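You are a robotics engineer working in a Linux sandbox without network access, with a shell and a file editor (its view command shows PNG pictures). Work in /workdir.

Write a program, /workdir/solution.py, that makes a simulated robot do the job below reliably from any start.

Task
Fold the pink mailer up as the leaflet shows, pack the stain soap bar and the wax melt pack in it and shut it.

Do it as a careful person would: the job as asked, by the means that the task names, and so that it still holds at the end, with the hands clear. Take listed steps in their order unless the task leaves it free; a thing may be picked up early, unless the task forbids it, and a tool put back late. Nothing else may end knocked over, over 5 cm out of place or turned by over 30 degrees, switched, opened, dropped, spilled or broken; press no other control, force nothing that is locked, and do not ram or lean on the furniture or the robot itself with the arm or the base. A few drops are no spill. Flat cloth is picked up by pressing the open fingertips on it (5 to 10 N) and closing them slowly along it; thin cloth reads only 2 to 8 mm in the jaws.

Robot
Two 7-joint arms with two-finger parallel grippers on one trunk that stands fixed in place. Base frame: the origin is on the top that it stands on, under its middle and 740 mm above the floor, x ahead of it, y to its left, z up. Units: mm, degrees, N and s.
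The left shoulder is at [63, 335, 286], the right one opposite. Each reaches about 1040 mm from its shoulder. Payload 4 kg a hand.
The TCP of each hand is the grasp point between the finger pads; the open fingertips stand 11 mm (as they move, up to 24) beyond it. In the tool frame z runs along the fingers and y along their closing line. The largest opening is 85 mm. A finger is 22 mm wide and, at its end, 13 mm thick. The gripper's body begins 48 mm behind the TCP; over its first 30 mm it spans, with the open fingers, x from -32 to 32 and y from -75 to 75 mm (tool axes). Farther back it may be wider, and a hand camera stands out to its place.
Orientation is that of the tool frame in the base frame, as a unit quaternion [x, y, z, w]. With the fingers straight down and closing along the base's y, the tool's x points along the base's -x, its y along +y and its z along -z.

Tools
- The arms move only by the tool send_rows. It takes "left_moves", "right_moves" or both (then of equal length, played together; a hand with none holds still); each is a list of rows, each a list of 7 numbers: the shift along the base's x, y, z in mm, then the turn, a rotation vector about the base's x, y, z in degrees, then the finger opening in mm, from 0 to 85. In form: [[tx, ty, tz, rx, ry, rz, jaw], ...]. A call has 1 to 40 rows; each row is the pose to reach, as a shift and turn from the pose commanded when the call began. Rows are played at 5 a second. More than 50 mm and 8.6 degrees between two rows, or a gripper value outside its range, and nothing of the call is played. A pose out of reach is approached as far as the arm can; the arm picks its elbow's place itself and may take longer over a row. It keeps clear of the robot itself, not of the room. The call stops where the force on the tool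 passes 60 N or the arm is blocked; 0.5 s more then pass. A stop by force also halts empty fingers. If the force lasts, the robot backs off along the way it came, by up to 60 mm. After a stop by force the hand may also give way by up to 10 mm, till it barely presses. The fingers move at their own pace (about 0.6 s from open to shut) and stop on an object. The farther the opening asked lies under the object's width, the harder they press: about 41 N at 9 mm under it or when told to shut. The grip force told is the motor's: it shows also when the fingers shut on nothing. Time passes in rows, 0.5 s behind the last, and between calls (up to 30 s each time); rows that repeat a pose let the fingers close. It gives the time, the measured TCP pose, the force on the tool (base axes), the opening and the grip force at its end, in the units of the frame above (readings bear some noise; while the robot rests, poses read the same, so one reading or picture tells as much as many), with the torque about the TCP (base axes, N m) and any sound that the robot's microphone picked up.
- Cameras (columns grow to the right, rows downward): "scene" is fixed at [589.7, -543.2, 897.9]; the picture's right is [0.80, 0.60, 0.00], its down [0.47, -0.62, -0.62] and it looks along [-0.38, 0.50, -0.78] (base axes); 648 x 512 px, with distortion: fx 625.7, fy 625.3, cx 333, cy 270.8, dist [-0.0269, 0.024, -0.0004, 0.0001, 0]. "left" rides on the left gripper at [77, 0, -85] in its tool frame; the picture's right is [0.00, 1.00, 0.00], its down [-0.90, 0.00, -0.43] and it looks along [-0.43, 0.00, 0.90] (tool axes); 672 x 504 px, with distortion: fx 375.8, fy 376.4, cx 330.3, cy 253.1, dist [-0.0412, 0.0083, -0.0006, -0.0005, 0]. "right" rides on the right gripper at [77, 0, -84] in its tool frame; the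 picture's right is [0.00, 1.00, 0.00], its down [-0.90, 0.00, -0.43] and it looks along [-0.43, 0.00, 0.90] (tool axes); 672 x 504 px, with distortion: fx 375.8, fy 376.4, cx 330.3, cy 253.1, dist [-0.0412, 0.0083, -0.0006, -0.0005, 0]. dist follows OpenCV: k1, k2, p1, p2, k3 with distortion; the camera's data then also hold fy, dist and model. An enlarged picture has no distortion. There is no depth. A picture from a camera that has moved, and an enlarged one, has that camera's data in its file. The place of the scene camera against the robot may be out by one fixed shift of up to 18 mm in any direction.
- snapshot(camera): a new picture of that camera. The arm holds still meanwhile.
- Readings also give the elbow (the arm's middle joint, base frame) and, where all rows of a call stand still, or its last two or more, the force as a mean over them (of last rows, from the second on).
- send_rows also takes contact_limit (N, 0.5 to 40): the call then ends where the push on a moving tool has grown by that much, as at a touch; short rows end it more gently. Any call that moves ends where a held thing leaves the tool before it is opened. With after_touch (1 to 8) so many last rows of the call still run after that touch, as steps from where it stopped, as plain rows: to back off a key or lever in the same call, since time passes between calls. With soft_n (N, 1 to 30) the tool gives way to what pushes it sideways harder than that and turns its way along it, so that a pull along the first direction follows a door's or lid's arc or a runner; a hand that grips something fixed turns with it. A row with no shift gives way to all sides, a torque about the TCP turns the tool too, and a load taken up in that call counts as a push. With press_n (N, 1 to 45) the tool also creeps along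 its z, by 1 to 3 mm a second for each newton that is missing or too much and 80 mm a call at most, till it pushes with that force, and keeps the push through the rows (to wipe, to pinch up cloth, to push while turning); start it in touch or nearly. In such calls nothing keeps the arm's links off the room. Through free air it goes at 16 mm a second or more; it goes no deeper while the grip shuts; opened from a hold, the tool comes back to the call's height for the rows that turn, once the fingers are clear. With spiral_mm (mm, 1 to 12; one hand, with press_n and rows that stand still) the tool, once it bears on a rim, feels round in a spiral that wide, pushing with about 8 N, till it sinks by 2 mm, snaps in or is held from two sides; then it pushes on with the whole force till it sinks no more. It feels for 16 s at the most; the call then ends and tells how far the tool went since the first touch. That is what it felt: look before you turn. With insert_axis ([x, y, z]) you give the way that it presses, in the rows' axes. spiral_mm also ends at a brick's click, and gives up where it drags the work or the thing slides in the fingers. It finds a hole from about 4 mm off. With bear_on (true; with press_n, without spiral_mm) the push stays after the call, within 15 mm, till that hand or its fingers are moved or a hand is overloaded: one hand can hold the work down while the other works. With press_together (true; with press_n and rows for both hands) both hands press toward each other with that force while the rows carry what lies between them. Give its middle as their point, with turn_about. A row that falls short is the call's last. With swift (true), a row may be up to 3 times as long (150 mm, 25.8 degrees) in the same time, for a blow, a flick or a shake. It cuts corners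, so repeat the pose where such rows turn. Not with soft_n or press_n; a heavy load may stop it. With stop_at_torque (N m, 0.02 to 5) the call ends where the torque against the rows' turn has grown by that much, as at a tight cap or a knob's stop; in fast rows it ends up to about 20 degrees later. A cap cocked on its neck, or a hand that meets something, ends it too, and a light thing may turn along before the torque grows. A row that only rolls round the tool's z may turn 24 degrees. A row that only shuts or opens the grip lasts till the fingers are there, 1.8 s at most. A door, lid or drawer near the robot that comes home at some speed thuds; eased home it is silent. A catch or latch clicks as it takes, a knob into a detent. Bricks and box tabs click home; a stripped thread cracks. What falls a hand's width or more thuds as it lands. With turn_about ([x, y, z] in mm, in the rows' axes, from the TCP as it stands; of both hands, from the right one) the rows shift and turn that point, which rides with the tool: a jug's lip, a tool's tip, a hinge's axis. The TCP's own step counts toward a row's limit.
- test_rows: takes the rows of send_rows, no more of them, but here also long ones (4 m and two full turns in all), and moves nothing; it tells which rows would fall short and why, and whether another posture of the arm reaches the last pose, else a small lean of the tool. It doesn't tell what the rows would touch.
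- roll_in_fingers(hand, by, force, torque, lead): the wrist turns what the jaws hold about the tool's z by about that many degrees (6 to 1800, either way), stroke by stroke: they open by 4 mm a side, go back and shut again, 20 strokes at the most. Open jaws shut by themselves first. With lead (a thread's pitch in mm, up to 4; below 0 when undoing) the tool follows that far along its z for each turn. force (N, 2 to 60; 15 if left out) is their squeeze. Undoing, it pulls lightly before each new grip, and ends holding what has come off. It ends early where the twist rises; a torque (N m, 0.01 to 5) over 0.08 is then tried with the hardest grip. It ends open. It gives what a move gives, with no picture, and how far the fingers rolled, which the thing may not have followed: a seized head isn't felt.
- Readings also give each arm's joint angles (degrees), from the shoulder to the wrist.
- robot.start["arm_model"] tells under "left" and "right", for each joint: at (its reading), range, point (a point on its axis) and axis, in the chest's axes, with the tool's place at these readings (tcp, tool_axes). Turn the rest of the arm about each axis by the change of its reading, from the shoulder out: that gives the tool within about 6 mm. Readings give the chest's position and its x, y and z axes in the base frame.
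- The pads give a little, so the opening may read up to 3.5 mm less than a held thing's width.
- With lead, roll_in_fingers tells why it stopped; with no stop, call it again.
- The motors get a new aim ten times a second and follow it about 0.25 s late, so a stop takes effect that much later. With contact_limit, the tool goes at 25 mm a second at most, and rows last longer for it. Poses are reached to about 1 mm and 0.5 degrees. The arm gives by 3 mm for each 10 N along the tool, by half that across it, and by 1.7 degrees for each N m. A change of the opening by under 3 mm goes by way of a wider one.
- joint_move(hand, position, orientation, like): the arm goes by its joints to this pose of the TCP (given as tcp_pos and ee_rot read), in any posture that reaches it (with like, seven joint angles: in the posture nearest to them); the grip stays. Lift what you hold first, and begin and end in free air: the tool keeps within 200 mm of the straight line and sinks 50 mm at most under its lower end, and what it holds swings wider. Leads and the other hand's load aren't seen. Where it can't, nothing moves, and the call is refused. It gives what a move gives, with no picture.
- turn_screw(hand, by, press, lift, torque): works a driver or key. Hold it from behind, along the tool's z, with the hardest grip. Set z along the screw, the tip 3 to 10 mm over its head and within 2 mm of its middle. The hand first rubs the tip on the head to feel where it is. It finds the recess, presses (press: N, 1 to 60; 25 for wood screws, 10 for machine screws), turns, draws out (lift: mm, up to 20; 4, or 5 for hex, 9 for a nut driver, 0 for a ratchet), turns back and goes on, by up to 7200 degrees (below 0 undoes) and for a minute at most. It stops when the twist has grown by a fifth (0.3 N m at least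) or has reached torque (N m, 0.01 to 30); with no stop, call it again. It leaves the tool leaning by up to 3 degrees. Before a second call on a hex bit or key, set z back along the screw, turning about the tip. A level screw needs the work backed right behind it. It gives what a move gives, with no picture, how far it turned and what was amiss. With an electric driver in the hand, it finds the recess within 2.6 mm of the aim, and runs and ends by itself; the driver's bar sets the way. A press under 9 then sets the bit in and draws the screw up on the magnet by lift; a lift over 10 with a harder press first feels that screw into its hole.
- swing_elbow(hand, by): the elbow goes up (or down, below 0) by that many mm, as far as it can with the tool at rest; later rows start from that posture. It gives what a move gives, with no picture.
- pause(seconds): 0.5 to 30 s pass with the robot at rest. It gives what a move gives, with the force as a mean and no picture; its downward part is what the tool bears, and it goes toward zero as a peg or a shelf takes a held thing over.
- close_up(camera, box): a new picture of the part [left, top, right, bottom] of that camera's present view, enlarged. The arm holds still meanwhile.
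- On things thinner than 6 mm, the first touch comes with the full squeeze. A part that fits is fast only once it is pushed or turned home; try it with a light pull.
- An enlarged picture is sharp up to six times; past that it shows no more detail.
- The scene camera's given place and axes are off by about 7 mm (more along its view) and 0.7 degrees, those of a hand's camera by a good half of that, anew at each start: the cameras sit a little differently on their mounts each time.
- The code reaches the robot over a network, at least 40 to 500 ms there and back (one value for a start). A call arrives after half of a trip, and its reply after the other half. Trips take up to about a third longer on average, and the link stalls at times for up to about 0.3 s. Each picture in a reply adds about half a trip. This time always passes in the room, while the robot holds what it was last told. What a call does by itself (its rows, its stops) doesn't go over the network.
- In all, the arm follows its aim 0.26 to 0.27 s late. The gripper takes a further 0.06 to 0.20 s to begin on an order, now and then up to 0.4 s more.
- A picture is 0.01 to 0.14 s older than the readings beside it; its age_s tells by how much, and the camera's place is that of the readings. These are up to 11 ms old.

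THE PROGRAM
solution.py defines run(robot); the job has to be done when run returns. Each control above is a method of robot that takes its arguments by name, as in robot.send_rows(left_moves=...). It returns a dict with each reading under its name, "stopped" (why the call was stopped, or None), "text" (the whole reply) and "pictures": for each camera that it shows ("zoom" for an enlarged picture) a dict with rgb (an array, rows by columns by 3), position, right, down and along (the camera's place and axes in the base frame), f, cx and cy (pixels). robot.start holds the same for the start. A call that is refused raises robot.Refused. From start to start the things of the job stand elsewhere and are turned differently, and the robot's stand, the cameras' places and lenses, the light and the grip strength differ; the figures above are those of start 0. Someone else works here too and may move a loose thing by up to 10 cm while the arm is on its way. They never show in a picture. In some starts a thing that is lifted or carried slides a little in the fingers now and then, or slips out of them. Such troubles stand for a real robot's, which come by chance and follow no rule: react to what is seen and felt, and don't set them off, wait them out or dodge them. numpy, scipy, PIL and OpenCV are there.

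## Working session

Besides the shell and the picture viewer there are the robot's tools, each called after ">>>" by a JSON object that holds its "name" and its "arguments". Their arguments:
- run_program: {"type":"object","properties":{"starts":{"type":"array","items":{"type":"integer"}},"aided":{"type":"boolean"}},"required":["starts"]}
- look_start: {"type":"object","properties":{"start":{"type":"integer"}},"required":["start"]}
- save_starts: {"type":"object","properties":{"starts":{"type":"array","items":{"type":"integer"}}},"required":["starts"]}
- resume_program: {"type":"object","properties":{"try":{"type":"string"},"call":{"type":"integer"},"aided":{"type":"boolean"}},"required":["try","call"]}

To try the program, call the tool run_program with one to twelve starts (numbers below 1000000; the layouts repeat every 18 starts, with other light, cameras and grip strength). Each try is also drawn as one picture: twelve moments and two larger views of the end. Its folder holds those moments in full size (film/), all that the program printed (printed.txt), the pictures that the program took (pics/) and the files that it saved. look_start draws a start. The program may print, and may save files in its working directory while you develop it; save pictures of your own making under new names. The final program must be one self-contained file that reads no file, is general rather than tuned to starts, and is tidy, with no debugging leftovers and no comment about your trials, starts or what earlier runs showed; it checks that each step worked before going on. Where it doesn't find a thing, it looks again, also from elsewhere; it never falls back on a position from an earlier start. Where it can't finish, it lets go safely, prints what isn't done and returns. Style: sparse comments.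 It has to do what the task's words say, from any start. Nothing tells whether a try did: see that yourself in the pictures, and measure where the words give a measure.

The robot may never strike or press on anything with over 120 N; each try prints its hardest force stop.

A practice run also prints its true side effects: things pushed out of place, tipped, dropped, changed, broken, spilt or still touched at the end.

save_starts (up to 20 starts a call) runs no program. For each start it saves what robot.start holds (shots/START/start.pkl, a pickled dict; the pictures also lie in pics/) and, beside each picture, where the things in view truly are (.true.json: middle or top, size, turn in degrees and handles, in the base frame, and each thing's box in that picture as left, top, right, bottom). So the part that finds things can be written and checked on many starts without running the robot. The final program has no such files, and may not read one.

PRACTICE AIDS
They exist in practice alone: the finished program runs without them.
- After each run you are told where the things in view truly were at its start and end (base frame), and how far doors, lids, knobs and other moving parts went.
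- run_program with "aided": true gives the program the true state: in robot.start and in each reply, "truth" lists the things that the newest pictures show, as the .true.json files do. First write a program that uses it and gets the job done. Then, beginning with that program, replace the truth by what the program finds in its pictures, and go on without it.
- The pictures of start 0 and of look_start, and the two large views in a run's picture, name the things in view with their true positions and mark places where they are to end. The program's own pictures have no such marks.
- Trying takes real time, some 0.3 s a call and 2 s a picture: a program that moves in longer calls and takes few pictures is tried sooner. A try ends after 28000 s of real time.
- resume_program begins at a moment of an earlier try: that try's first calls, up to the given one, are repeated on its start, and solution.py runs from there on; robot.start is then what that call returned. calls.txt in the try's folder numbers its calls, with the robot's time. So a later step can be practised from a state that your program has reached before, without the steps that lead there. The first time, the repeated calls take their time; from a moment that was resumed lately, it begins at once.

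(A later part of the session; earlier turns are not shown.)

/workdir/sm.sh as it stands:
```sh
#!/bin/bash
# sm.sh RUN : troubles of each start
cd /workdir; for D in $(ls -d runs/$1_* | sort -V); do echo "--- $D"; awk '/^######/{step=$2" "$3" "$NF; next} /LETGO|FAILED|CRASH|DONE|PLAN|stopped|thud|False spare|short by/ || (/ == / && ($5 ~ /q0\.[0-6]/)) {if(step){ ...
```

>>> {"name": "run_program", "arguments": {"starts": [8,15,1,7], "aided": true}}

```text
start 8: the program ran to its end; ended at 712 s after 393 calls; force stops 0; side effects: none; picture: runs/081_start8/film.png
truly, at the start (base frame, mm): pink mailer middle [192.0, 155.0, 2.0], turned 69.0 degrees; stain soap bar middle [170.0, 616.0, 10.0], turned 94.0 degrees; pink mailer inside top [189.0, 156.0, 3.0], turned 69.0 degrees; wax melt pack middle [290.0, -133.0, 10.0], turned 52.0 degrees; pink mailer front wall middle [277.0, 123.0, 2.0], turned to 0.0 degrees (shut 90.0, open 0.0); pink mailer left front ear middle [232.0, 10.0, 2.0], turned to -0.0 degrees (shut 90.0, open 0.0); pink mailer right front ear middle [319.0, 236.0, 2.0], turned to -0.0 degrees (shut 90.0, open 0.0); pink mailer left outer wall middle [146.0, 34.0, 2.0], turned to -0.0 degrees (shut 90.0, open 0.0); pink mailer left wall top middle [133.0, 1.0, 2.0], turned to 0.0 degrees (shut 90.0, open 0.0); pink mailer left inner wall middle [121.0, -31.0, 2.0], turned to 0.0 degrees (shut 90.0, open 0.0); pink mailer right outer wall middle [239.0, 276.0, 2.0], turned to -0.0 degrees (shut 90.0, open 0.0); pink mailer right wall top middle [252.0, 309.0, 2.0], turned to 0.0 degrees (shut 90.0, open 0.0); pink mailer back wall middle [108.0, 188.0, 2.0], turned to -0.0 degrees (shut 90.0, open 0.0); pink mailer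 left back ear middle [66.0, 74.0, 2.0], turned to 0.0 degrees (shut 90.0, open 0.0); pink mailer right inner wall middle [264.0, 341.0, 2.0], turned to 0.0 degrees (shut 90.0, open 0.0); pink mailer right back ear middle [153.0, 300.0, 2.0], turned to 0.0 degrees (shut 90.0, open 0.0)
truly, at the end (base frame, mm): pink mailer middle [308.0, -17.0, 2.0], turned 90.0 degrees; stain soap bar middle [170.0, 616.0, 10.0], turned 94.0 degrees; pink mailer inside top [304.0, -17.0, 3.0], turned 90.0 degrees; wax melt pack middle [199.0, -401.0, 10.0], turned -27.0 degrees; pink mailer right wall top middle [307.0, 79.0, 64.0], turned to 93.8 degrees (shut 90.0, open 0.0); pink mailer left lid wing middle [240.0, -127.0, 122.0], turned to -0.7 degrees (shut 90.0, open 0.0); pink mailer right lid wing middle [239.0, 94.0, 122.0], turned to 0.3 degrees (shut 90.0, open 0.0); pink mailer right front ear middle [343.0, 79.0, 34.0], turned to 89.5 degrees (shut 90.0, open 0.0); pink mailer right outer wall middle [307.0, 82.0, 33.0], turned to 89.5 degrees (shut 90.0, open 0.0); pink mailer right inner wall middle [307.0, 75.0, 33.0], turned to 85.6 degrees (shut 90.0, open 0.0); pink mailer left inner wall middle [308.0, -125.0, 69.0], turned to 72.2 degrees (shut 90.0, open 0.0); pink mailer tuck flap middle [233.0, -17.0, 207.0], turned to 0.6 degrees (shut 90.0, open 0.0); pink mailer right back ear middle [272.0, 78.0, 34.0], turned to 89.5 degrees (shut 90.0, open 0.0); pink mailer lid middle [239.0, -17.0, 122.0], turned to -0.4 degrees (shut 90.0, open 0.0); pink mailer left wall top middle [308.0, -154.0, 55.0], turned to 34.9 degrees (shut 90.0, open 0.0); pink mailer front wall middle [369.0, -16.0, 33.0], turned to 85.3 degrees (shut 90.0, open 0.0)
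truly, parts that move: pink mailer front wall turns from 90 (shut) to 0 (open) degrees: 0 at the start, -1.7 to 143.6 on the way, 85.3 at the end; pink mailer left front ear turns from 90 (shut) to 0 (open) degrees: -0 at the start, -10.4 to 172 on the way, 88.3 at the end; pink mailer right front ear turns from 90 (shut) to 0 (open) degrees: -0 at the start, -13.4 to 132.2 on the way, 89.5 at the end; pink mailer left outer wall turns from 90 (shut) to 0 (open) degrees: -0 at the start, -0.9 to 90.4 on the way, 51.7 at the end; pink mailer left wall top turns from 90 (shut) to 0 (open) degrees: 0 at the start, -2.9 to 61.5 on the way, 34.9 at the end; pink mailer left inner wall turns from 90 (shut) to 0 (open) degrees: 0 at the start, -16.7 to 121.5 on the way, 72.2 at the end; pink mailer right outer wall turns from 90 (shut) to 0 (open) degrees: -0 at the start, -1 to 90.4 on the way, 89.5 at the end; pink mailer right wall top turns from 90 (shut) to 0 (open) degrees: 0 at the start, -2.9 to 95.3 on the way, 93.8 at the end
Not done from rolling the side walls on: the tabs of a side did not click home.

start 15: the program ran to its end; ended at 644 s after 330 calls; force stops 0; side effects: none; picture: runs/081_start15/film.png
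truly, at the start (base frame, mm): pink mailer middle [216.0, -235.0, 2.0], turned 76.0 degrees; stain soap bar middle [263.0, 157.0, 10.0], turned 77.0 degrees; pink mailer inside top [212.0, -234.0, 3.0], turned 76.0 degrees; wax melt pack middle [119.0, -629.0, 10.0], turned -144.0 degrees; pink mailer right front ear middle [332.0, -139.0, 2.0], turned to -0.0 degrees (shut 90.0, open 0.0); pink mailer right inner wall middle [264.0, -42.0, 2.0], turned to 0.0 degrees (shut 90.0, open 0.0); pink mailer right wall top middle [256.0, -75.0, 2.0], turned to 0.0 degrees (shut 90.0, open 0.0); pen pot middle [-280.0, -800.0, 49.0], turned 98.0 degrees; pink mailer front wall middle [304.0, -257.0, 2.0], turned to 0.0 degrees (shut 90.0, open 0.0); pink mailer right outer wall middle [248.0, -109.0, 2.0], turned to -0.0 degrees (shut 90.0, open 0.0)
truly, at the end (base frame, mm): pink mailer middle [285.0, 17.0, 2.0], turned 95.0 degrees; stain soap bar middle [82.0, 179.0, 10.0], turned 98.0 degrees; pink mailer inside top [281.0, 16.0, 3.0], turned 95.0 degrees; wax melt pack middle [119.0, -629.0, 10.0], turned -144.0 degrees; pink mailer left lid wing middle [201.0, -101.0, 118.0], turned to -1.4 degrees (shut 90.0, open 0.0); pink mailer right inner wall middle [275.0, 132.0, 72.0], turned to 72.0 degrees (shut 90.0, open 0.0); pink mailer right lid wing middle [182.0, 119.0, 118.0], turned to -1.0 degrees (shut 90.0, open 0.0); pink mailer left back ear middle [248.0, -98.0, 36.0], turned to 52.7 degrees (shut 90.0, open 0.0); pink mailer left front ear middle [342.0, -89.0, 37.0], turned to 55.0 degrees (shut 90.0, open 0.0); pink mailer lid middle [193.0, 9.0, 117.0], turned to -0.6 degrees (shut 90.0, open 0.0); pink mailer tuck flap middle [168.0, 7.0, 199.0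], turned to 0.1 degrees (shut 90.0, open 0.0); pink mailer right wall top middle [273.0, 157.0, 52.0], turned to 26.7 degrees (shut 90.0, open 0.0); pink mailer right front ear middle [320.0, 123.0, 38.0], turned to 72.5 degrees (shut 90.0, open 0.0); pink mailer left wall top middle [300.0, -148.0, 4.0], turned to 1.2 degrees (shut 90.0, open 0.0); pink mailer left outer wall middle [297.0, -113.0, 2.0], turned to 1.7 degrees (shut 90.0, open 0.0); pink mailer right back ear middle [233.0, 115.0, 38.0], turned to 73.0 degrees (shut 90.0, open 0.0)
truly, parts that move: pink mailer right front ear turns from 90 (shut) to 0 (open) degrees: -0 at the start, -9.1 to 133.4 on the way, 72.5 at the end; pink mailer right inner wall turns from 90 (shut) to 0 (open) degrees: 0 at the start, 0 to 123.3 on the way, 72 at the end; pink mailer right wall top turns from 90 (shut) to 0 (open) degrees: 0 at the start, -2.7 to 86.9 on the way, 26.7 at the end; pink mailer front wall turns from 90 (shut) to 0 (open) degrees: 0 at the start, -4.9 to 142.6 on the way, 84.9 at the end; pink mailer right outer wall turns from 90 (shut) to 0 (open) degrees: -0 at the start, -0.2 to 94 on the way, 48.4 at the end; pink mailer left inner wall turns from 90 (shut) to 0 (open) degrees: 0 at the start, 0 to 2.3 on the way, 1.1 at the end; pink mailer back wall turns from 90 (shut) to 0 (open) degrees: -0 at the start, -1.9 to 143.2 on the way, 85.6 at the end; pink mailer right back ear turns from 90 (shut) to 0 (open) degrees: 0 at the start, -11.8 to 133 on the way, 73 at the end
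Not done from rolling the side walls on: the tabs of a side did not click home.

start 1: the program ran to its end; ended at 308 s after 149 calls; force stops 0; side effects: gift box front is still touched; picture: runs/081_start1/film.png
truly, at the start (base frame, mm): pink mailer middle [183.0, -58.0, 2.0], turned -138.0 degrees; stain soap bar middle [220.0, -491.0, 10.0], turned 170.0 degrees; pink mailer inside top [185.0, -61.0, 3.0], turned -138.0 degrees; wax melt pack middle [11.0, 214.0, 10.0], turned -128.0 degrees; leaflet middle [537.0, -120.0, 133.0], turned -95.0 degrees; pink mailer tuck flap middle [359.0, -256.0, 2.0], turned to -0.0 degrees (shut 90.0, open 0.0); pink mailer left back ear middle [333.0, -44.0, 2.0], turned to 0.0 degrees (shut 90.0, open 0.0); pink mailer left lid wing middle [385.0, -119.0, 2.0], turned to 0.0 degrees (shut 90.0, open 0.0); pink mailer left wall top middle [306.0, 52.0, 2.0], turned to 0.0 degrees (shut 90.0, open 0.0); pink mailer left outer wall middle [280.0, 29.0, 2.0], turned to -0.0 degrees (shut 90.0, open 0.0); pink mailer left inner wall middle [332.0, 75.0, 2.0], turned to 0.0 degrees (shut 90.0, open 0.0); pink mailer back wall middle [243.0, -126.0, 2.0], turned to -0.0 degrees (shut 90.0, open 0.0); pink mailer lid middle [302.0, -192.0, 2.0], turned to -0.0 degrees (shut 90.0, open 0.0); pink mailer right lid wing middle [220.0, -266.0, 2.0], turned to 0.0 degrees (shut 90.0, open 0.0); pink mailer left front ear middle [214.0, 89.0, 2.0], turned to -0.0 degrees (shut 90.0, open 0.0); pink mailer front wall middle [123.0, 10.0, 2.0], turned to 0.0 degrees (shut 90.0, open 0.0)
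truly, at the end (base frame, mm): pink mailer middle [295.0, 242.0, 61.0], turned 44.0 degrees; stain soap bar middle [220.0, -491.0, 10.0], turned 170.0 degrees; pink mailer inside top [295.0, 242.0, 57.0], turned 44.0 degrees; wax melt pack middle [348.0, -418.0, 10.0], turned -75.0 degrees; pink mailer front wall middle [279.0, 258.0, 148.0], turned to 6.2 degrees (shut 90.0, open 0.0); pink mailer left front ear middle [193.0, 173.0, 147.0], turned to 0.0 degrees (shut 90.0, open 0.0); pink mailer left outer wall middle [202.0, 150.0, 61.0], turned to -0.3 degrees (shut 90.0, open 0.0); pink mailer back wall middle [282.0, 255.0, 2.0], turned to 100.9 degrees (shut 90.0, open 0.0); pink mailer lid middle [220.0, 318.0, 2.0], turned to 1.7 degrees (shut 90.0, open 0.0); pink mailer left wall top middle [178.0, 126.0, 61.0], turned to -0.0 degrees (shut 90.0, open 0.0); pink mailer left back ear middle [196.0, 169.0, 3.0], turned to 0.2 degrees (shut 90.0, open 0.0); pink mailer left lid wing middle [140.0, 241.0, 2.0], turned to 0.2 degrees (shut 90.0, open 0.0); pink mailer left inner wall middle [153.0, 102.0, 61.0], turned to -0.0 degrees (shut 90.0, open 0.0); pink mailer right lid wing middle [298.0, 396.0, 2.0], turned to 0.6 degrees (shut 90.0, open 0.0); pink mailer tuck flap middle [160.0, 379.0, 2.0], turned to 0.0 degrees (shut 90.0, open 0.0); pen pot middle [580.0, 500.0, 49.0], turned -82.0 degrees
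truly, parts that move: pink mailer tuck flap turns from 90 (shut) to 0 (open) degrees: -0 at the start, -0 to -0 on the way, 0 at the end; pink mailer left back ear turns from 90 (shut) to 0 (open) degrees: 0 at the start, 0 to 0.2 on the way, 0.2 at the end; pink mailer left lid wing turns from 90 (shut) to 0 (open) degrees: 0 at the start, 0 to 0.2 on the way, 0.2 at the end; pink mailer left wall top turns from 90 (shut) to 0 (open) degrees: 0 at the start, 0 to 0 on the way, -0 at the end; pink mailer left outer wall turns from 90 (shut) to 0 (open) degrees: -0 at the start, -0.3 to 0.1 on the way, -0.3 at the end; pink mailer left inner wall turns from 90 (shut) to 0 (open) degrees: 0 at the start, 0 to 0 on the way, -0 at the end; pink mailer back wall turns from 90 (shut) to 0 (open) degrees: -0 at the start, -0 to 131.5 on the way, 100.9 at the end; pink mailer lid turns from 90 (shut) to 0 (open) degrees: -0 at the start, -0 to 2.2 on the way, 1.7 at the end
Not done from raising the front and the back wall on: the right hand did not get to its place (out of reach).

start 7: the program ran to its end; ended at 277 s after 129 calls; force stops 1, the hardest at 60 N; side effects: none; picture: runs/081_start7/film.png
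truly, at the start (base frame, mm): pink mailer middle [45.0, 167.0, 2.0], turned -93.0 degrees; stain soap bar middle [143.0, -221.0, 10.0], turned -158.0 degrees; wax melt pack middle [239.0, 470.0, 10.0], turned -9.0 degrees; leaflet middle [435.0, 266.0, 133.0], turned -88.0 degrees; pink mailer tuck flap middle [310.0, 154.0, 2.0], turned to -0.0 degrees (shut 90.0, open 0.0); pink mailer right lid wing middle [220.0, 48.0, 2.0], turned to 0.0 degrees (shut 90.0, open 0.0); pink mailer lid middle [225.0, 158.0, 2.0], turned to -0.0 degrees (shut 90.0, open 0.0); pink mailer right back ear middle [128.0, 42.0, 2.0], turned to 0.0 degrees (shut 90.0, open 0.0); pink mailer left lid wing middle [231.0, 268.0, 2.0], turned to 0.0 degrees (shut 90.0, open 0.0); pink mailer back wall middle [136.0, 163.0, 2.0], turned to -0.0 degrees (shut 90.0, open 0.0); pen pot middle [530.0, 750.0, 49.0], turned -82.0 degrees; pink mailer left back ear middle [141.0, 284.0, 2.0], turned to 0.0 degrees (shut 90.0, open 0.0); pink mailer right outer wall middle [39.0, 37.0, 2.0], turned to -0.0 degrees (shut 90.0, open 0.0); pink mailer right wall top middle [37.0, 2.0, 2.0], turned to 0.0 degrees (shut 90.0, open 0.0); pink mailer right inner wall middle [35.0, -32.0, 2.0], turned to 0.0 degrees (shut 90.0, open 0.0)
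truly, at the end (base frame, mm): pink mailer middle [3.0, 143.0, 2.0], turned -102.0 degrees; stain soap bar middle [523.0, -246.0, 10.0], turned 60.0 degrees; pink mailer inside top [7.0, 142.0, 3.0], turned -102.0 degrees; pink mailer back wall middle [92.0, 125.0, 2.0], turned to 0.0 degrees (shut 90.0, open 0.0); pink mailer front wall middle [-85.0, 162.0, 3.0], turned to 2.5 degrees (shut 90.0, open 0.0); pink mailer left back ear middle [115.0, 244.0, 2.0], turned to 0.2 degrees (shut 90.0, open 0.0); pink mailer left outer wall middle [30.0, 271.0, 2.0], turned to 0.0 degrees (shut 90.0, open 0.0); pink mailer right front ear middle [-109.0, 43.0, 3.0], turned to 0.1 degrees (shut 90.0, open 0.0); pink mailer right back ear middle [66.0, 6.0, 2.0], turned to 0.1 degrees (shut 90.0, open 0.0); pink mailer right outer wall middle [-23.0, 16.0, 2.0], turned to 0.0 degrees (shut 90.0, open 0.0); pink mailer lid middle [179.0, 107.0, 2.0], turned to -0.0 degrees (shut 90.0, open 0.0); pink mailer left wall top middle [37.0, 305.0, 2.0], turned to -0.1 degrees (shut 90.0, open 0.0); pink mailer left front ear middle [-60.0, 280.0, 3.0], turned to 0.0 degrees (shut 90.0, open 0.0); pink mailer right wall top middle [-31.0, -18.0, 2.0], turned to -0.0 degrees (shut 90.0, open 0.0); pink mailer left lid wing middle [202.0, 215.0, 2.0], turned to 1.3 degrees (shut 90.0, open 0.0); pink mailer right lid wing middle [157.0, -2.0, 2.0], turned to 0.3 degrees (shut 90.0, open 0.0)
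truly, parts that move: pink mailer tuck flap turns from 90 (shut) to 0 (open) degrees: -0 at the start, -0 to 0.2 on the way, 0.1 at the end; pink mailer right lid wing turns from 90 (shut) to 0 (open) degrees: 0 at the start, 0 to 0.3 on the way, 0.3 at the end; pink mailer lid turns from 90 (shut) to 0 (open) degrees: -0 at the start, -0.1 to -0 on the way, -0 at the end; pink mailer right back ear turns from 90 (shut) to 0 (open) degrees: 0 at the start, 0 to 0.1 on the way, 0.1 at the end; pink mailer left lid wing turns from 90 (shut) to 0 (open) degrees: 0 at the start, 0 to 1.4 on the way, 1.3 at the end; pink mailer back wall turns from 90 (shut) to 0 (open) degrees: -0 at the start, -0 to 0.1 on the way, 0 at the end; pink mailer left back ear turns from 90 (shut) to 0 (open) degrees: 0 at the start, 0 to 0.2 on the way, 0.2 at the end; pink mailer right outer wall turns from 90 (shut) to 0 (open) degrees: -0 at the start, -0 to 0.1 on the way, 0 at the end
Not done from raising the front and the back wall on: the left hand was stopped (out of reach).
```

```bash
cd /workdir && ./sm.sh 081 && cat src/d_fold.py
```

```text
--- runs/081_start1
PLAN cpu 32 9 {fold: (290, 208, 69, 928), tilt: (385, 160, 45, 0), shut: (258, 222, 83, 142)}
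clear wax 51
    stopped in row 10 (left hand): the held thing left the tool; the commanded pose is now the measured one
LETGO 59 the left hand did not get to its place (stopped in row 10 (left hand): the held thing left the tool; clear, park, travel, require
raise_back  111
    right hand out of reach, approached as far as the arm can: row 8 (row 8: the arm would meet the other arm; short by 12.0 mm and 3.0 degrees)
LETGO 131 the right hand was stopped (out of reach) raise_back, tilt_floor, move, require
    right hand out of reach, approached as far as the arm can: row 2 (row 2: the arm would meet the other arm; short by 13.0 mm and 0.0 degrees)
  == #138 pink 355,217,40 q0.24 s3.6 err-2.8,-70.4 -30.6 tilt107 B=29/105
  == #141 pink 356,259,41 q0.32 s6.2 err36.8,-57.3 -30.0 tilt107 B=66/105
    right hand out of reach, approached as far as the arm can: row 1 (row 1: the arm would meet the other arm; short by 43.0 mm and 1.0 degrees)
    right hand out of reach, approached as far as the arm can: row 1 (row 1: the arm would meet the other arm; short by 43.0 mm and 1.0 degrees)
FAILED the right hand did not get to its place (out of reach)
LETGO 145 the right hand did not get to its place (out of reach) raise_back, tilt_floor, move, require, run, steps, fold, fold, look, watch, travel, require
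--- runs/081_start7
PLAN cpu 32 8 {fold: (279, -196, 91, 611), tilt: (298, -199, 64, 0), shut: (262, -184, 100, 353)}
raise_front  67
    stopped in row 16 (left hand): the force on the tool passed its limit at 60 N (the readings are from after the stop); the commanded pose is now the measured one
LETGO 71 the mailer could not be drawn clear raise_front, drag, require
raise_front  78
    "left hand out of reach, approached as far as the arm can: row 34 (row 34: the arm would meet the robots body; short by 15.0 mm and 8.0 degrees)"
    left hand out of reach, approached as far as the arm can: row 2 (row 2: the arm would meet the other arm; short by 17.0 mm and 8.0 degrees)
LETGO 91 the left hand did not get to its place (out of reach) raise_front, travel, travel, require
raise_front  98
    left hand out of reach, approached as far as the arm can: row 4 (row 4: joint 1 at its end (1 is at the shoulder); short by 6.0 mm and 0.0 degrees)
LETGO 118 the left hand was stopped (out of reach) raise_front, lift_edge, move, require
FAILED the left hand was stopped (out of reach)
LETGO 125 the left hand was stopped (out of reach) fold, fold, fold, logged, raise_front, lift_edge, move, require
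--- runs/081_start8
PLAN cpu 33 7 {fold: (300, 0, 90, 0), tilt: (356, -37, 90, 0), shut: (284, 12, 91, 21)}
second_side right 251
LETGO 316 the tabs of a side did not click home second_side, lock_side, require
second_side right 323
LETGO 349 the tabs of a side did not click home second_side, lock_side, require
second_side right 356
LETGO 382 the tabs of a side did not click home second_side, lock_side, require
FAILED the tabs of a side did not click home
LETGO 389 the tabs of a side did not click home fold, fold, fold, logged, second_side, lock_side, require
--- runs/081_start15
PLAN cpu 32 7 {fold: (300, 0, 90, 0), tilt: (356, -37, 90, 0), shut: (284, 12, 91, 21)}
first_side left 195
LETGO 256 the tabs of a side did not click home first_side, lock_side, require
first_side left 263
LETGO 288 the tabs of a side did not click home first_side, lock_side, require
first_side left 295
LETGO 319 the tabs of a side did not click home first_side, lock_side, require
FAILED the tabs of a side did not click home
LETGO 326 the tabs of a side did not click home fold, fold, fold, logged, first_side, lock_side, require
# ---------------------------------------------------------------- folding

LID_HINGE = np.array([0, 60, 63.5])
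FLAP_HINGE = LID_HINGE + 115 * UP
LOOKOUT = tip(190, -25, 120, -90, (8, -10))
STRIP_HOLD = tip(182, 0, 3, -90, (8, -6))
FLOOR_HOLD = tip(45, -2, 3, -90, (12, -8))
INNER_HOLD = tip(40, 5, 3, -90, (2, -22))
BACK_HOLD = tip(55, 95, 3, 100, (12, 22))
WALL_HOLD = tip(95, 0, 68, -90, (6, -25))
CORNER_HOLD = tip(95, -35, 68, -90, (8, -30))


class Hand:
    """One hand at the mailer. Its poses are in the mailer's frame, with u counted toward the hand's own side."""

    def __init__(self, name, planner):
        self.name, self.side, self.planner, self.arms, self.mailer = name, SIGN[name], planner, planner.arms, planner.mailer
        self.other, self.hold, self.strain = None, None, np.zeros(3)

    def world(self, pose):
        return reachable(self.name, self.mailer.frame.place(pose, self.side))

    @property
    def aim(self):
        return self.mailer.frame.seen_from(self.arms.aim[self.name], self.side)

    @property
    def pose(self):
        return self.mailer.frame.seen_from(self.arms.pose(self.name), self.side)

    @property
    def force(self):
        return self.arms.force(self.name) @ self.mailer.frame.axes * [self.side, 1, 1]

    def move(self, *poses, **options):
        trouble = self.arms.go({self.name: [self.world(p) for p in poses]}, **options)
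        require(not trouble, f"the {self.name} hand was stopped ({trouble})")

    def travel(self, pose, height, **options):
        self.planner.travel(self.name, self.world(pose), height, **options)

    def grip(self, jaw):
        self.move(opened(self.aim, jaw), rest=1)

    def pinches(self):
        return 1.5 < self.pose[2] < 7

    def carries(self):
        return 43 < self.pose[2] < 57

    def bear(self, pose, force, height=100, pull=(0, 0)):
        """Comes down on the card at this pose and keeps pressing, and pulling along it by that many newtons."""
        press = dict(rest=2, press_n=force, bear_on=True, insert_axis=[0, 0, -1])
        if self.hold is pose:
            return
        if self.hold:
            self.lift()
        self.travel(raised(pose, 12), height)
        self.hold = pose
        self.move(raised(pose, -force / 4), step=7, rest=1)
        require(self.force[2] > 5, f"the {self.name} hand missed what it was to hold down")
        self.move(self.aim, **press)
        missing = np.array(pull) + self.force[:2]
        if norm(missing) > 3:
            p, R, jaw = self.aim
            self.strain = np.array([*np.clip(0.75 * missing, -8, 8), 0])
            self.move((p + self.strain, R, jaw), step=3, **press)

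    def lift(self, by=30):
        """Ends a hold and takes the hand's aim from where it then rests."""
        p, R, jaw = self.aim
        slack, self.strain, self.hold = (p - self.strain, R, jaw), np.zeros(3), None
        self.move(slack, raised(slack, 12), raised(slack, 14 + by), step=20, rest=1)
        self.arms.aim[self.name] = opened(self.arms.pose(self.name), jaw)


def table_poses(rows):
    return [tip(u, v, z, heading, lean) for u, v, z, heading, *lean in rows]


def lift_edge(hand, at, length, height, pushes):
    """Lifts a flat flap by pushing on its edge. at(d, z) puts the finger's face d out from its crease."""
    def arc(*steps):
        return [at((length - overlap * share) * cos(a), (length - overlap * share) * sin(a)) for a, share in steps]

    outward = at(1, 0)[0] - at(0, 0)[0]
    for wanted in pushes:
        hand.travel(raised(at(length + 9, 0), 14), height)
        hand.move(at(length + 9, -3), at(length - 6, -3), step=6, rest=2)
        give, push = (hand.pose[0] - hand.aim[0]) @ outward, hand.force @ outward
        require(push > 2.5 and give < 14, "the finger did not meet the edge of the card")
        length += give - 6
        overlap = np.clip(wanted * give / push, 4, 17)
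        hand.move(at(length - 0.7 * overlap, -3), *arc((0, 0.7), (3, 0.75), (8, 0.88), (14, 1), (22, 1)), step=6, rest=1)
        if hand.force @ outward > 2.5:
            break
        height = 30
    else:
        raise Failed("the finger slid off the edge of the card")
    hand.move(*arc((32, 0.95), (44, 0.8), (56, 0.55)), step=14)
    hand.move(at(length - 10, length), at(length + 6, length))


def push_over(hand, at, length, past):
    """Gets under a lifted flap and bends it past upright."""
    hand.travel(at(length + 6, 2), length)
    stroke = ((length - 8, 2), (length - 14, 10), (38, 24), (28, 34), (18, 31), (4, 28), (-past, 26))
    hand.move(*[at(d, z) for d, z in stroke], step=10, rest=1)
    hand.move(at(47, 40), at(47, 90))


def pinch_wall(hand, at, height, alone=False):
    """Shuts the fingers on a half raised wall so that it comes upright. at(d, z, jaw) puts them d out from its crease."""
    hand.travel(at(14, 12, 70), height, alone=alone)
    hand.move(*[at(jaw / 5, 6 + jaw / 12, jaw) for jaw in (58, 46, 34, 22, 12, 6, 0)], rest=2)
    require(hand.pinches(), "a raised wall was not caught")


def front_edge(u, heading):
    return lambda d, z: tip(u, -59 - d, z, heading, shift=(0, 11))


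def front_pinch(heading):
    return lambda d, z, jaw: tip(30, -59 - d, z + 4, heading, jaw=jaw)


def tilted(grip, a):
    """The grip on the front wall when the floor is swung up by this angle about the back crease."""
    r = np.interp(a, [80, 93], [118, 113])
    pose = swung(grip, np.array([0, -59, 1.5]), [-np.interp(a, [95, 150], [0, 32]), 0, 0])
    return pose[0] + [0, 118 - r * cos(a), r * sin(a)], *pose[1:]


def tilt_floor(hand):
    """Creases the back wall: the other hand pins it while the floor is swung up by the pinched front wall."""
    def card(a):
        centres, radii = hand.mailer.balls(hand.mailer.per_panel({"front": 90, "back": a}, 0 * hand.mailer.state))
        return hand.mailer.frame.world(swung((centres, np.eye(3), 0), np.array([0, 59, 1.5]), [-a, 0, 0])[0]), radii

    grip = hand.aim
    hand.other.bear(BACK_HOLD, 22, 120)
    hand.move(*[tilted(grip, a) for a in (*range(8, 81, 8), 87, 93)])
    hand.other.lift(40)
    swept = joined(*[joined(card(a), arm_balls(hand.name, hand.world(tilted(grip, a)))) for a in range(0, 141, 20)])
    hand.planner.make_way(hand.other.name, swept, card(93), 60)
    hand.move(*[tilted(grip, a) for a in (*range(100, 141, 5), 133, 126, 118, 110, 102, 94, 86, *range(78, 0, -8), 0)])


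def overbend_back(hand):
    """Pushes the standing lid forward and the back wall far over, so that it rests upright."""
    def at(u, v, z, lean=0):
        return tip(u, v, z, -90, (0, lean))

    angle = min(hand.mailer["back"], 90)
    edge = 59 + 234 * cos(angle), 234 * sin(angle)
    hand.travel(at(65, edge[0] + 30, edge[1] + 25), 270)
    hand.move(at(65, edge[0] + 30, edge[1] - 22))
    hand.move(*[at(a, 70 + 234 * cos(b), 234 * sin(b) - 28) for a, b in np.linspace((65, angle), (40, 92), 5)],
              at(20, -15, 180, 18), at(20, -15, 110, 20), step=15)
    hand.move(at(20, 12, 45, 20), step=15)
    hand.move(at(20, 16, 31, 20), step=8, rest=1)
    hand.move(at(20, 12, 45, 20), at(20, -15, 110, 20), at(20, 0, 180, 18), at(20, 70, 200, 10), at(40, 100, 225), at(40, 100, 260))


def overbend_front(hand):
    at = front_edge(-20, -90)
    hand.travel(at(60, 20), 280)
    hand.move(at(48, 22), at(29, 38), at(3, 46), *[at(50 * cos(a), 3 + 50 * sin(a)) for a in (105, 120, 135, 150, 160)], step=12, rest=1)
    hand.move(*[at(50 * cos(a), 3 + 50 * sin(a)) for a in (135, 110, 85)], at(16, 90))


def fold_ears(hand):
    hand.travel(tip(200, -20, 90, 0, (30, -24)), 90)
    hand.move(*table_poses([(185, 60, 50, 0, 34, -24), (168, 95, 16, 0, 35, -24), (148, 92, 16, 0, 35, -24)]))
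    hand.move(*table_poses([(148, 52, 15, -15, 30, -22), (130, 33, 15, -65, 27, -22), (109, 20, 15, -90, 24, -21),
                            (89, 17, 14, -90, 10, -21), (76, 20, 13, -90, 2, -22)]), step=12, rest=1)
    hand.move(tip(66, -8, 14, -90, (2, -16)), step=7)
    hand.move(*table_poses([(66, -12, 85, -90, 2, -16), (150, -120, 85, -90, 10, -24), (146, -114, 14, -90, 12, -26)]))
    hand.move(*table_poses([(140, -60, 14, -90, 20, -24), (130, -36, 14, -90, 25, -17), (110, -20, 14, -95, 24, -10),
                            (90, -17, 13, -115, 14, -4), (75, -22, 13, -130, 5, 4)]), step=12, rest=1)
    hand.move(tip(68, 6, 14, -110, (4, -12)), step=7)
    hand.move(*table_poses([(68, -8, 85, -90, 4, -16), (150, -30, 90, -90, 10, -10)]))


def flatten_ears(hand):
    """Presses both ears against their walls, so that they rest square."""
    sweep = ((146, 25), (108, 25), (85, 22), (68, 26), (56, 35), (52, 44.5))
    hand.travel(tip(146, 25, 32, -90, (8, -24)), 100)
    for way, lean in ((1, -24), (-1, 0)):
        path = [tip(u, way * v, 32, -90, (8, lean)) for u, v in sweep]
        hand.move(*path, step=10, rest=1)
        hand.move(*path[-2::-1], step=16)
    hand.move(tip(170, -20, 90))


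def clamp_walls(hand):
    """Presses on both ears and draws them together, which holds the front and the back wall upright."""
    def at(z, jaw, v=0):
        return tip(105, v, z, 0, (10, 0), jaw)

    hand.travel(at(95, 85, -20), 95)
    hand.move(at(84, 85))
    hand.move(at(72, 85), *[at(z, jaw) for z, jaw in zip(np.linspace(69, 53, 9), range(80, 35, -5))], step=5, rest=1)


def side_arc(radius, rise, angles):
    return [tip(98 + radius * cos(a), 0, rise + radius * sin(a)) for a in angles]


def crease_side(hand):
    """Breaks the three creases of a side one by one; it ends half raised in the fingers."""
    def at(d, z):
        return tip(168 + d, 0, z, 0, (0, -3), shift=(-11, 0))

    if hand.mailer[hand.name + " inner"] < 12:
        lift_edge(hand, at, 60, 100, (13, 16))
    push_over(hand, at, 60, 6)
    pinch_wall(hand, lambda d, z, jaw: tip(168 + d, 0, z, jaw=jaw), 80)
    hand.move(*side_arc(70, 6, (10, 20, 30, 45, 60, 75, 90)), step=10)
    hand.grip(10)
    hand.move(tip(98, 0, 65, jaw=10), step=5)
    hand.grip(0)
    hand.move(*side_arc(63.5, 2, (80, 70, 60, 45, 30, 20, 10, 4)), step=8)
    hand.move(tip(162, 0, 4, jaw=9), rest=1)
    hand.grip(0)
    hand.move(tip(160, 0, 5, lean=(-12, 0)), tip(158, 0, 5, lean=(-25, 0)), step=3, rest=2)
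    hand.move(tip(162, 0, 6, lean=(-14, 0)), tip(162, 0, 7), step=5)
    require(hand.pinches(), "a side slid out of the fingers")
    hand.move(*side_arc(64, 2, (12, 20, 35, 48, 56)), step=8)


def free_side(hand):
    hand.move(*side_arc(66, 3, (68, 80, 90)), step=8)
    hand.move(tip(98, 0, 70, jaw=25), rest=1)
    hand.move(tip(104, 0, 100, jaw=35), tip(110, 0, 145, jaw=35), tip(215, 0, 135, -90, (20, -5), 55))


def roll_side(hand):
    """Rolls a creased side over the ears between the open fingers and draws its tabs into their slots."""
    def outer_finger(u, z, jaw, lean=0):
        return tip(u, 0, z, -90, (lean, -lean / 4), jaw, (jaw / 2, 0))

    hand.move(outer_finger(240, 120, 55, 20), outer_finger(235, 44, 55, 35))
    hand.move(*[outer_finger(u, z, 55, 35) for u, z in ((170, 42), (137, 42), (124, 49), (111, 54), (101, 55))], step=12)
    hand.move(*[outer_finger(100.5, *row) for row in ((55, 50, 20), (55, 48, 10), (52, 46), (42, 42), (30, 37), (20, 35), (17, 33))], step=6)
    hand.move(tip(88, 0, 17, jaw=24), tip(91, 0, 17, jaw=12), tip(94, 0, 17), step=2, rest=3)
    for z, jaw in ((7, 0), (2, 0), (2, 5)):
        if "click" not in hand.arms.heard and (jaw or hand.force[2] < 34):
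            hand.move(opened(tip(94, 0, z), jaw), step=3, rest=2)
    hand.move(tip(94, 0, 8, jaw=26), rest=1)
    hand.move(tip(94, 0, 85, jaw=26))
    return "click" in hand.arms.heard


def wing_grip(wing, jaw=0, back=0):
    pose = tip(122, 60, 141 + back, 0, (15, 0))
    return opened(swung(swung(pose, np.array([87.5, 60, 0]), [0, 0, -wing]), LID_HINGE, [4, 0, 0]), jaw)


def fold_wing(hand):
    hand.travel(wing_grip(0, 50, 35), 200)
    hand.move(wing_grip(0, 50))
    hand.grip(0)
    require(hand.pinches(), "a wing of the lid was not caught")
    hand.move(*map(wing_grip, range(8, 105, 8)), rest=1)
    hand.move(*map(wing_grip, range(96, 63, -8)))
    hand.grip(24)
    hand.move(wing_grip(64, 24, 45))


def flap_grip(lid, flap, jaw=0, back=0):
    pose = tip(45, 60, 208 + back, 0, (15, 0))
    return opened(swung(swung(pose, FLAP_HINGE, [flap, 0, 0]), LID_HINGE, [lid, 0, 0]), jaw)


def fold_flap(hand):
    hand.travel(flap_grip(4, 0, 70, 45), 250)
    hand.move(flap_grip(4, 0, 70))
    hand.grip(0)
    require(hand.pinches(), "the tuck flap was not caught")
    hand.move(*[flap_grip(4 - 29 * t, 95 * t) for t in np.linspace(0, 1, 10)[1:]], rest=1)
    hand.move(*[flap_grip(-25 + 52 * t, 95 - 48 * t) for t in np.linspace(0, 1, 7)[1:]], rest=1)
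    hand.grip(30)
    hand.move(flap_grip(22, 44, 30, 45))
    hand.travel(tip(220, 0, 200, -125, (30, -8)), 200)


def corner_hold(lid, u, along, back=0):
    """Open fingers across the crease between lid and wing."""
    return swung(tip(u, 56 + back, 63.5 + along, -125, (40, 0), 50), LID_HINGE, [lid, 0, 0])


def ridge_hold(lid, flap, back=0):
    """Open fingers across the crease between lid and tuck flap."""
    half, reach = 90 - flap / 2, 42 - (flap - 56) * 0.177
    jaw, depth = 2 * (reach * sin(half) + 1.5 * cos(half)), reach * cos(half) - 1.5 * sin(half) + 1
    pose = tip(12 + back * 0.4, 60, 179.5 - depth + back, 0, (22, 0), jaw)
    return swung(swung(pose, FLAP_HINGE, [-half, 0, 0]), LID_HINGE, [lid, 0, 0])


def together(hands, poses, **options):
    trouble = hands[0].arms.go({hand.name: [hand.world(p) for p in poses] for hand in hands}, **options)
    require(not trouble, f"the hands were stopped ({trouble})")


def tuck_wings(hands):
    """Both hands press the wings in and tip the lid till the wings are between the side walls."""
    for hand in hands:
        hand.travel(corner_hold(12, 170, 90, 15), 140)
    together(hands, [corner_hold(12, 115, 86, 16)])
    together(hands, [corner_hold(11, 92, 86, 8), corner_hold(11, 72, 85, 2)]
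             + [corner_hold(lid, 71, 87 - lid / 10) for lid in (16, 22, 28, 34, 39, 44, 49, 54)] + [corner_hold(54, 86, 80)], step=8)


def tuck_flap(hand):
    """This hand curls the flap in behind the front wall; the other backs the box up and then presses the lid down."""
    def on_lid(v, z):
        return tip(58, v, z, 90, (10, 5))

    def behind(u, v, z):
        return tip(u, v, z, 90, (0, 8), 85)

    other = hand.other
    hand.move(corner_hold(54, 100, 82, 22), corner_hold(54, 140, 86, 50))
    hand.travel(ridge_hold(50, 56, 35), 200)
    hand.move(ridge_hold(50, 56), step=8)
    other.move(corner_hold(54, 100, 82, 22), corner_hold(54, 160, 86, 60))
    other.travel(tip(200, 0, 170, 110, jaw=85), 170)
    other.move(tip(110, 85, 130, 100, (0, 5), 85), behind(40, 85, 110), behind(22, 85, 46), behind(20, 73, 44))
    for angles in ((62, 70, 78, 86), (94, 102, 110, 118)):
        hand.move(*[ridge_hold(50, flap) for flap in angles], rest=2)
    hand.move(*[ridge_hold(lid, 118) for lid in (52, 55, 58, 61, 64, 66)], rest=1)
    other.move(behind(22, 80, 105), on_lid(50, 112), on_lid(10, 112), rest=1)
    other.move(on_lid(10, 90), step=6)
    hand.move(opened(ridge_hold(66, 118, 10), 45), opened(ridge_hold(66, 118, 70), 45), tip(200, -60, 150, 0, (10, -10)))
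    other.move(on_lid(6, 75), on_lid(5, 60), step=4, rest=2)
    other.lift(60)


def in_slot(side, z, lean, jaw=0):
    """Fingers that hold a pack over one half of the floor, the knuckles leaning clear of the side wall."""
    return opened(tip(31 * side, 2, z, -90, (-7 * side, -lean), 50), jaw)


# The poses that stretch the arms most in each step: those of the leading hand and those of the other.
SIDE_POSES = [LOOKOUT, STRIP_HOLD, FLOOR_HOLD, WALL_HOLD, *table_poses([
    (168, 95, 16, 0, 35, -24), (200, -20, 90, 0, 30, -24), (130, 33, 15, -65, 27, -22), (75, -22, 13, -130, 5, 4),
    (146, -114, 14, -90, 12, -26), (248, 0, 0, 0, 0, -3), (173, 0, 26, 0, 0, -3), (158, 0, 6, -90, -28, 0), (161, 0, 6, -90, 0, 0),
    (212, 0, 60, -90, 35, -9), (94, 0, 7, -90, 0, 0), (105, 0, 55, 0, 10, 0), (52, 45, 32, -90, 8, -24)])]
WING_POSES = [LOOKOUT, CORNER_HOLD, in_slot(1, 14, 18), wing_grip(0, 50, 35), wing_grip(0), wing_grip(104), corner_hold(12, 170, 90, 15),
              corner_hold(11, 72, 85), corner_hold(54, 71, 80), corner_hold(54, 160, 86, 60)]
STEP_POSES = {
    "back": ([tilted(front_pinch(180)(0, 6, 0), a) for a in (0, 48, 93, 140)], [BACK_HOLD, raised(BACK_HOLD, 55)]),
    "walls": (table_poses([(20, 16, 31, -90, 0, 20), (65, 184, 192, -90, 0, 0), (65, 184, 240, -90, 0, 0), (20, -15, 180, -90, 0, 18),
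                           (-20, -130, 20, -90, 0, 0)]), [STRIP_HOLD]),
    "sides": (SIDE_POSES, SIDE_POSES),
    "wings": (WING_POSES, WING_POSES),
    "flap": ([flap_grip(4, 0, 70, 45), flap_grip(4, 0), flap_grip(-25, 95), flap_grip(27, 47), flap_grip(22, 44, 30, 45)], [CORNER_HOLD]),
    "tuck": ([ridge_hold(50, 56, 35), ridge_hold(50, 118), ridge_hold(66, 118), ridge_hold(66, 118, 70)],
             [tip(20, 73, 44, 90, (0, 8), 85), tip(40, 85, 110, 90, (0, 8), 85), tip(58, 5, 60, 90, (10, 5))])}

# The places that the mailer is brought to: the steps done there, its shapes there, and the points that must be over the table.
TRAY = {"front": 86, "back": 86, "ear": 90, "outer": 90, "top": 92, "inner": 88}
STATIONS = {"tilt": (["back"], [{"front": 90}, {"front": 90, "back": 55}], [(60, 75), (-60, 75)]),
            "fold": (["walls", "sides"], [{"front": 90, "back": 55}, {"front": 55, "back": 90}], [(230, -10), (-230, -10)]),
            "shut": (["wings", "flap", "tuck"], [TRAY], [(95, -10), (-95, -10)])}
```

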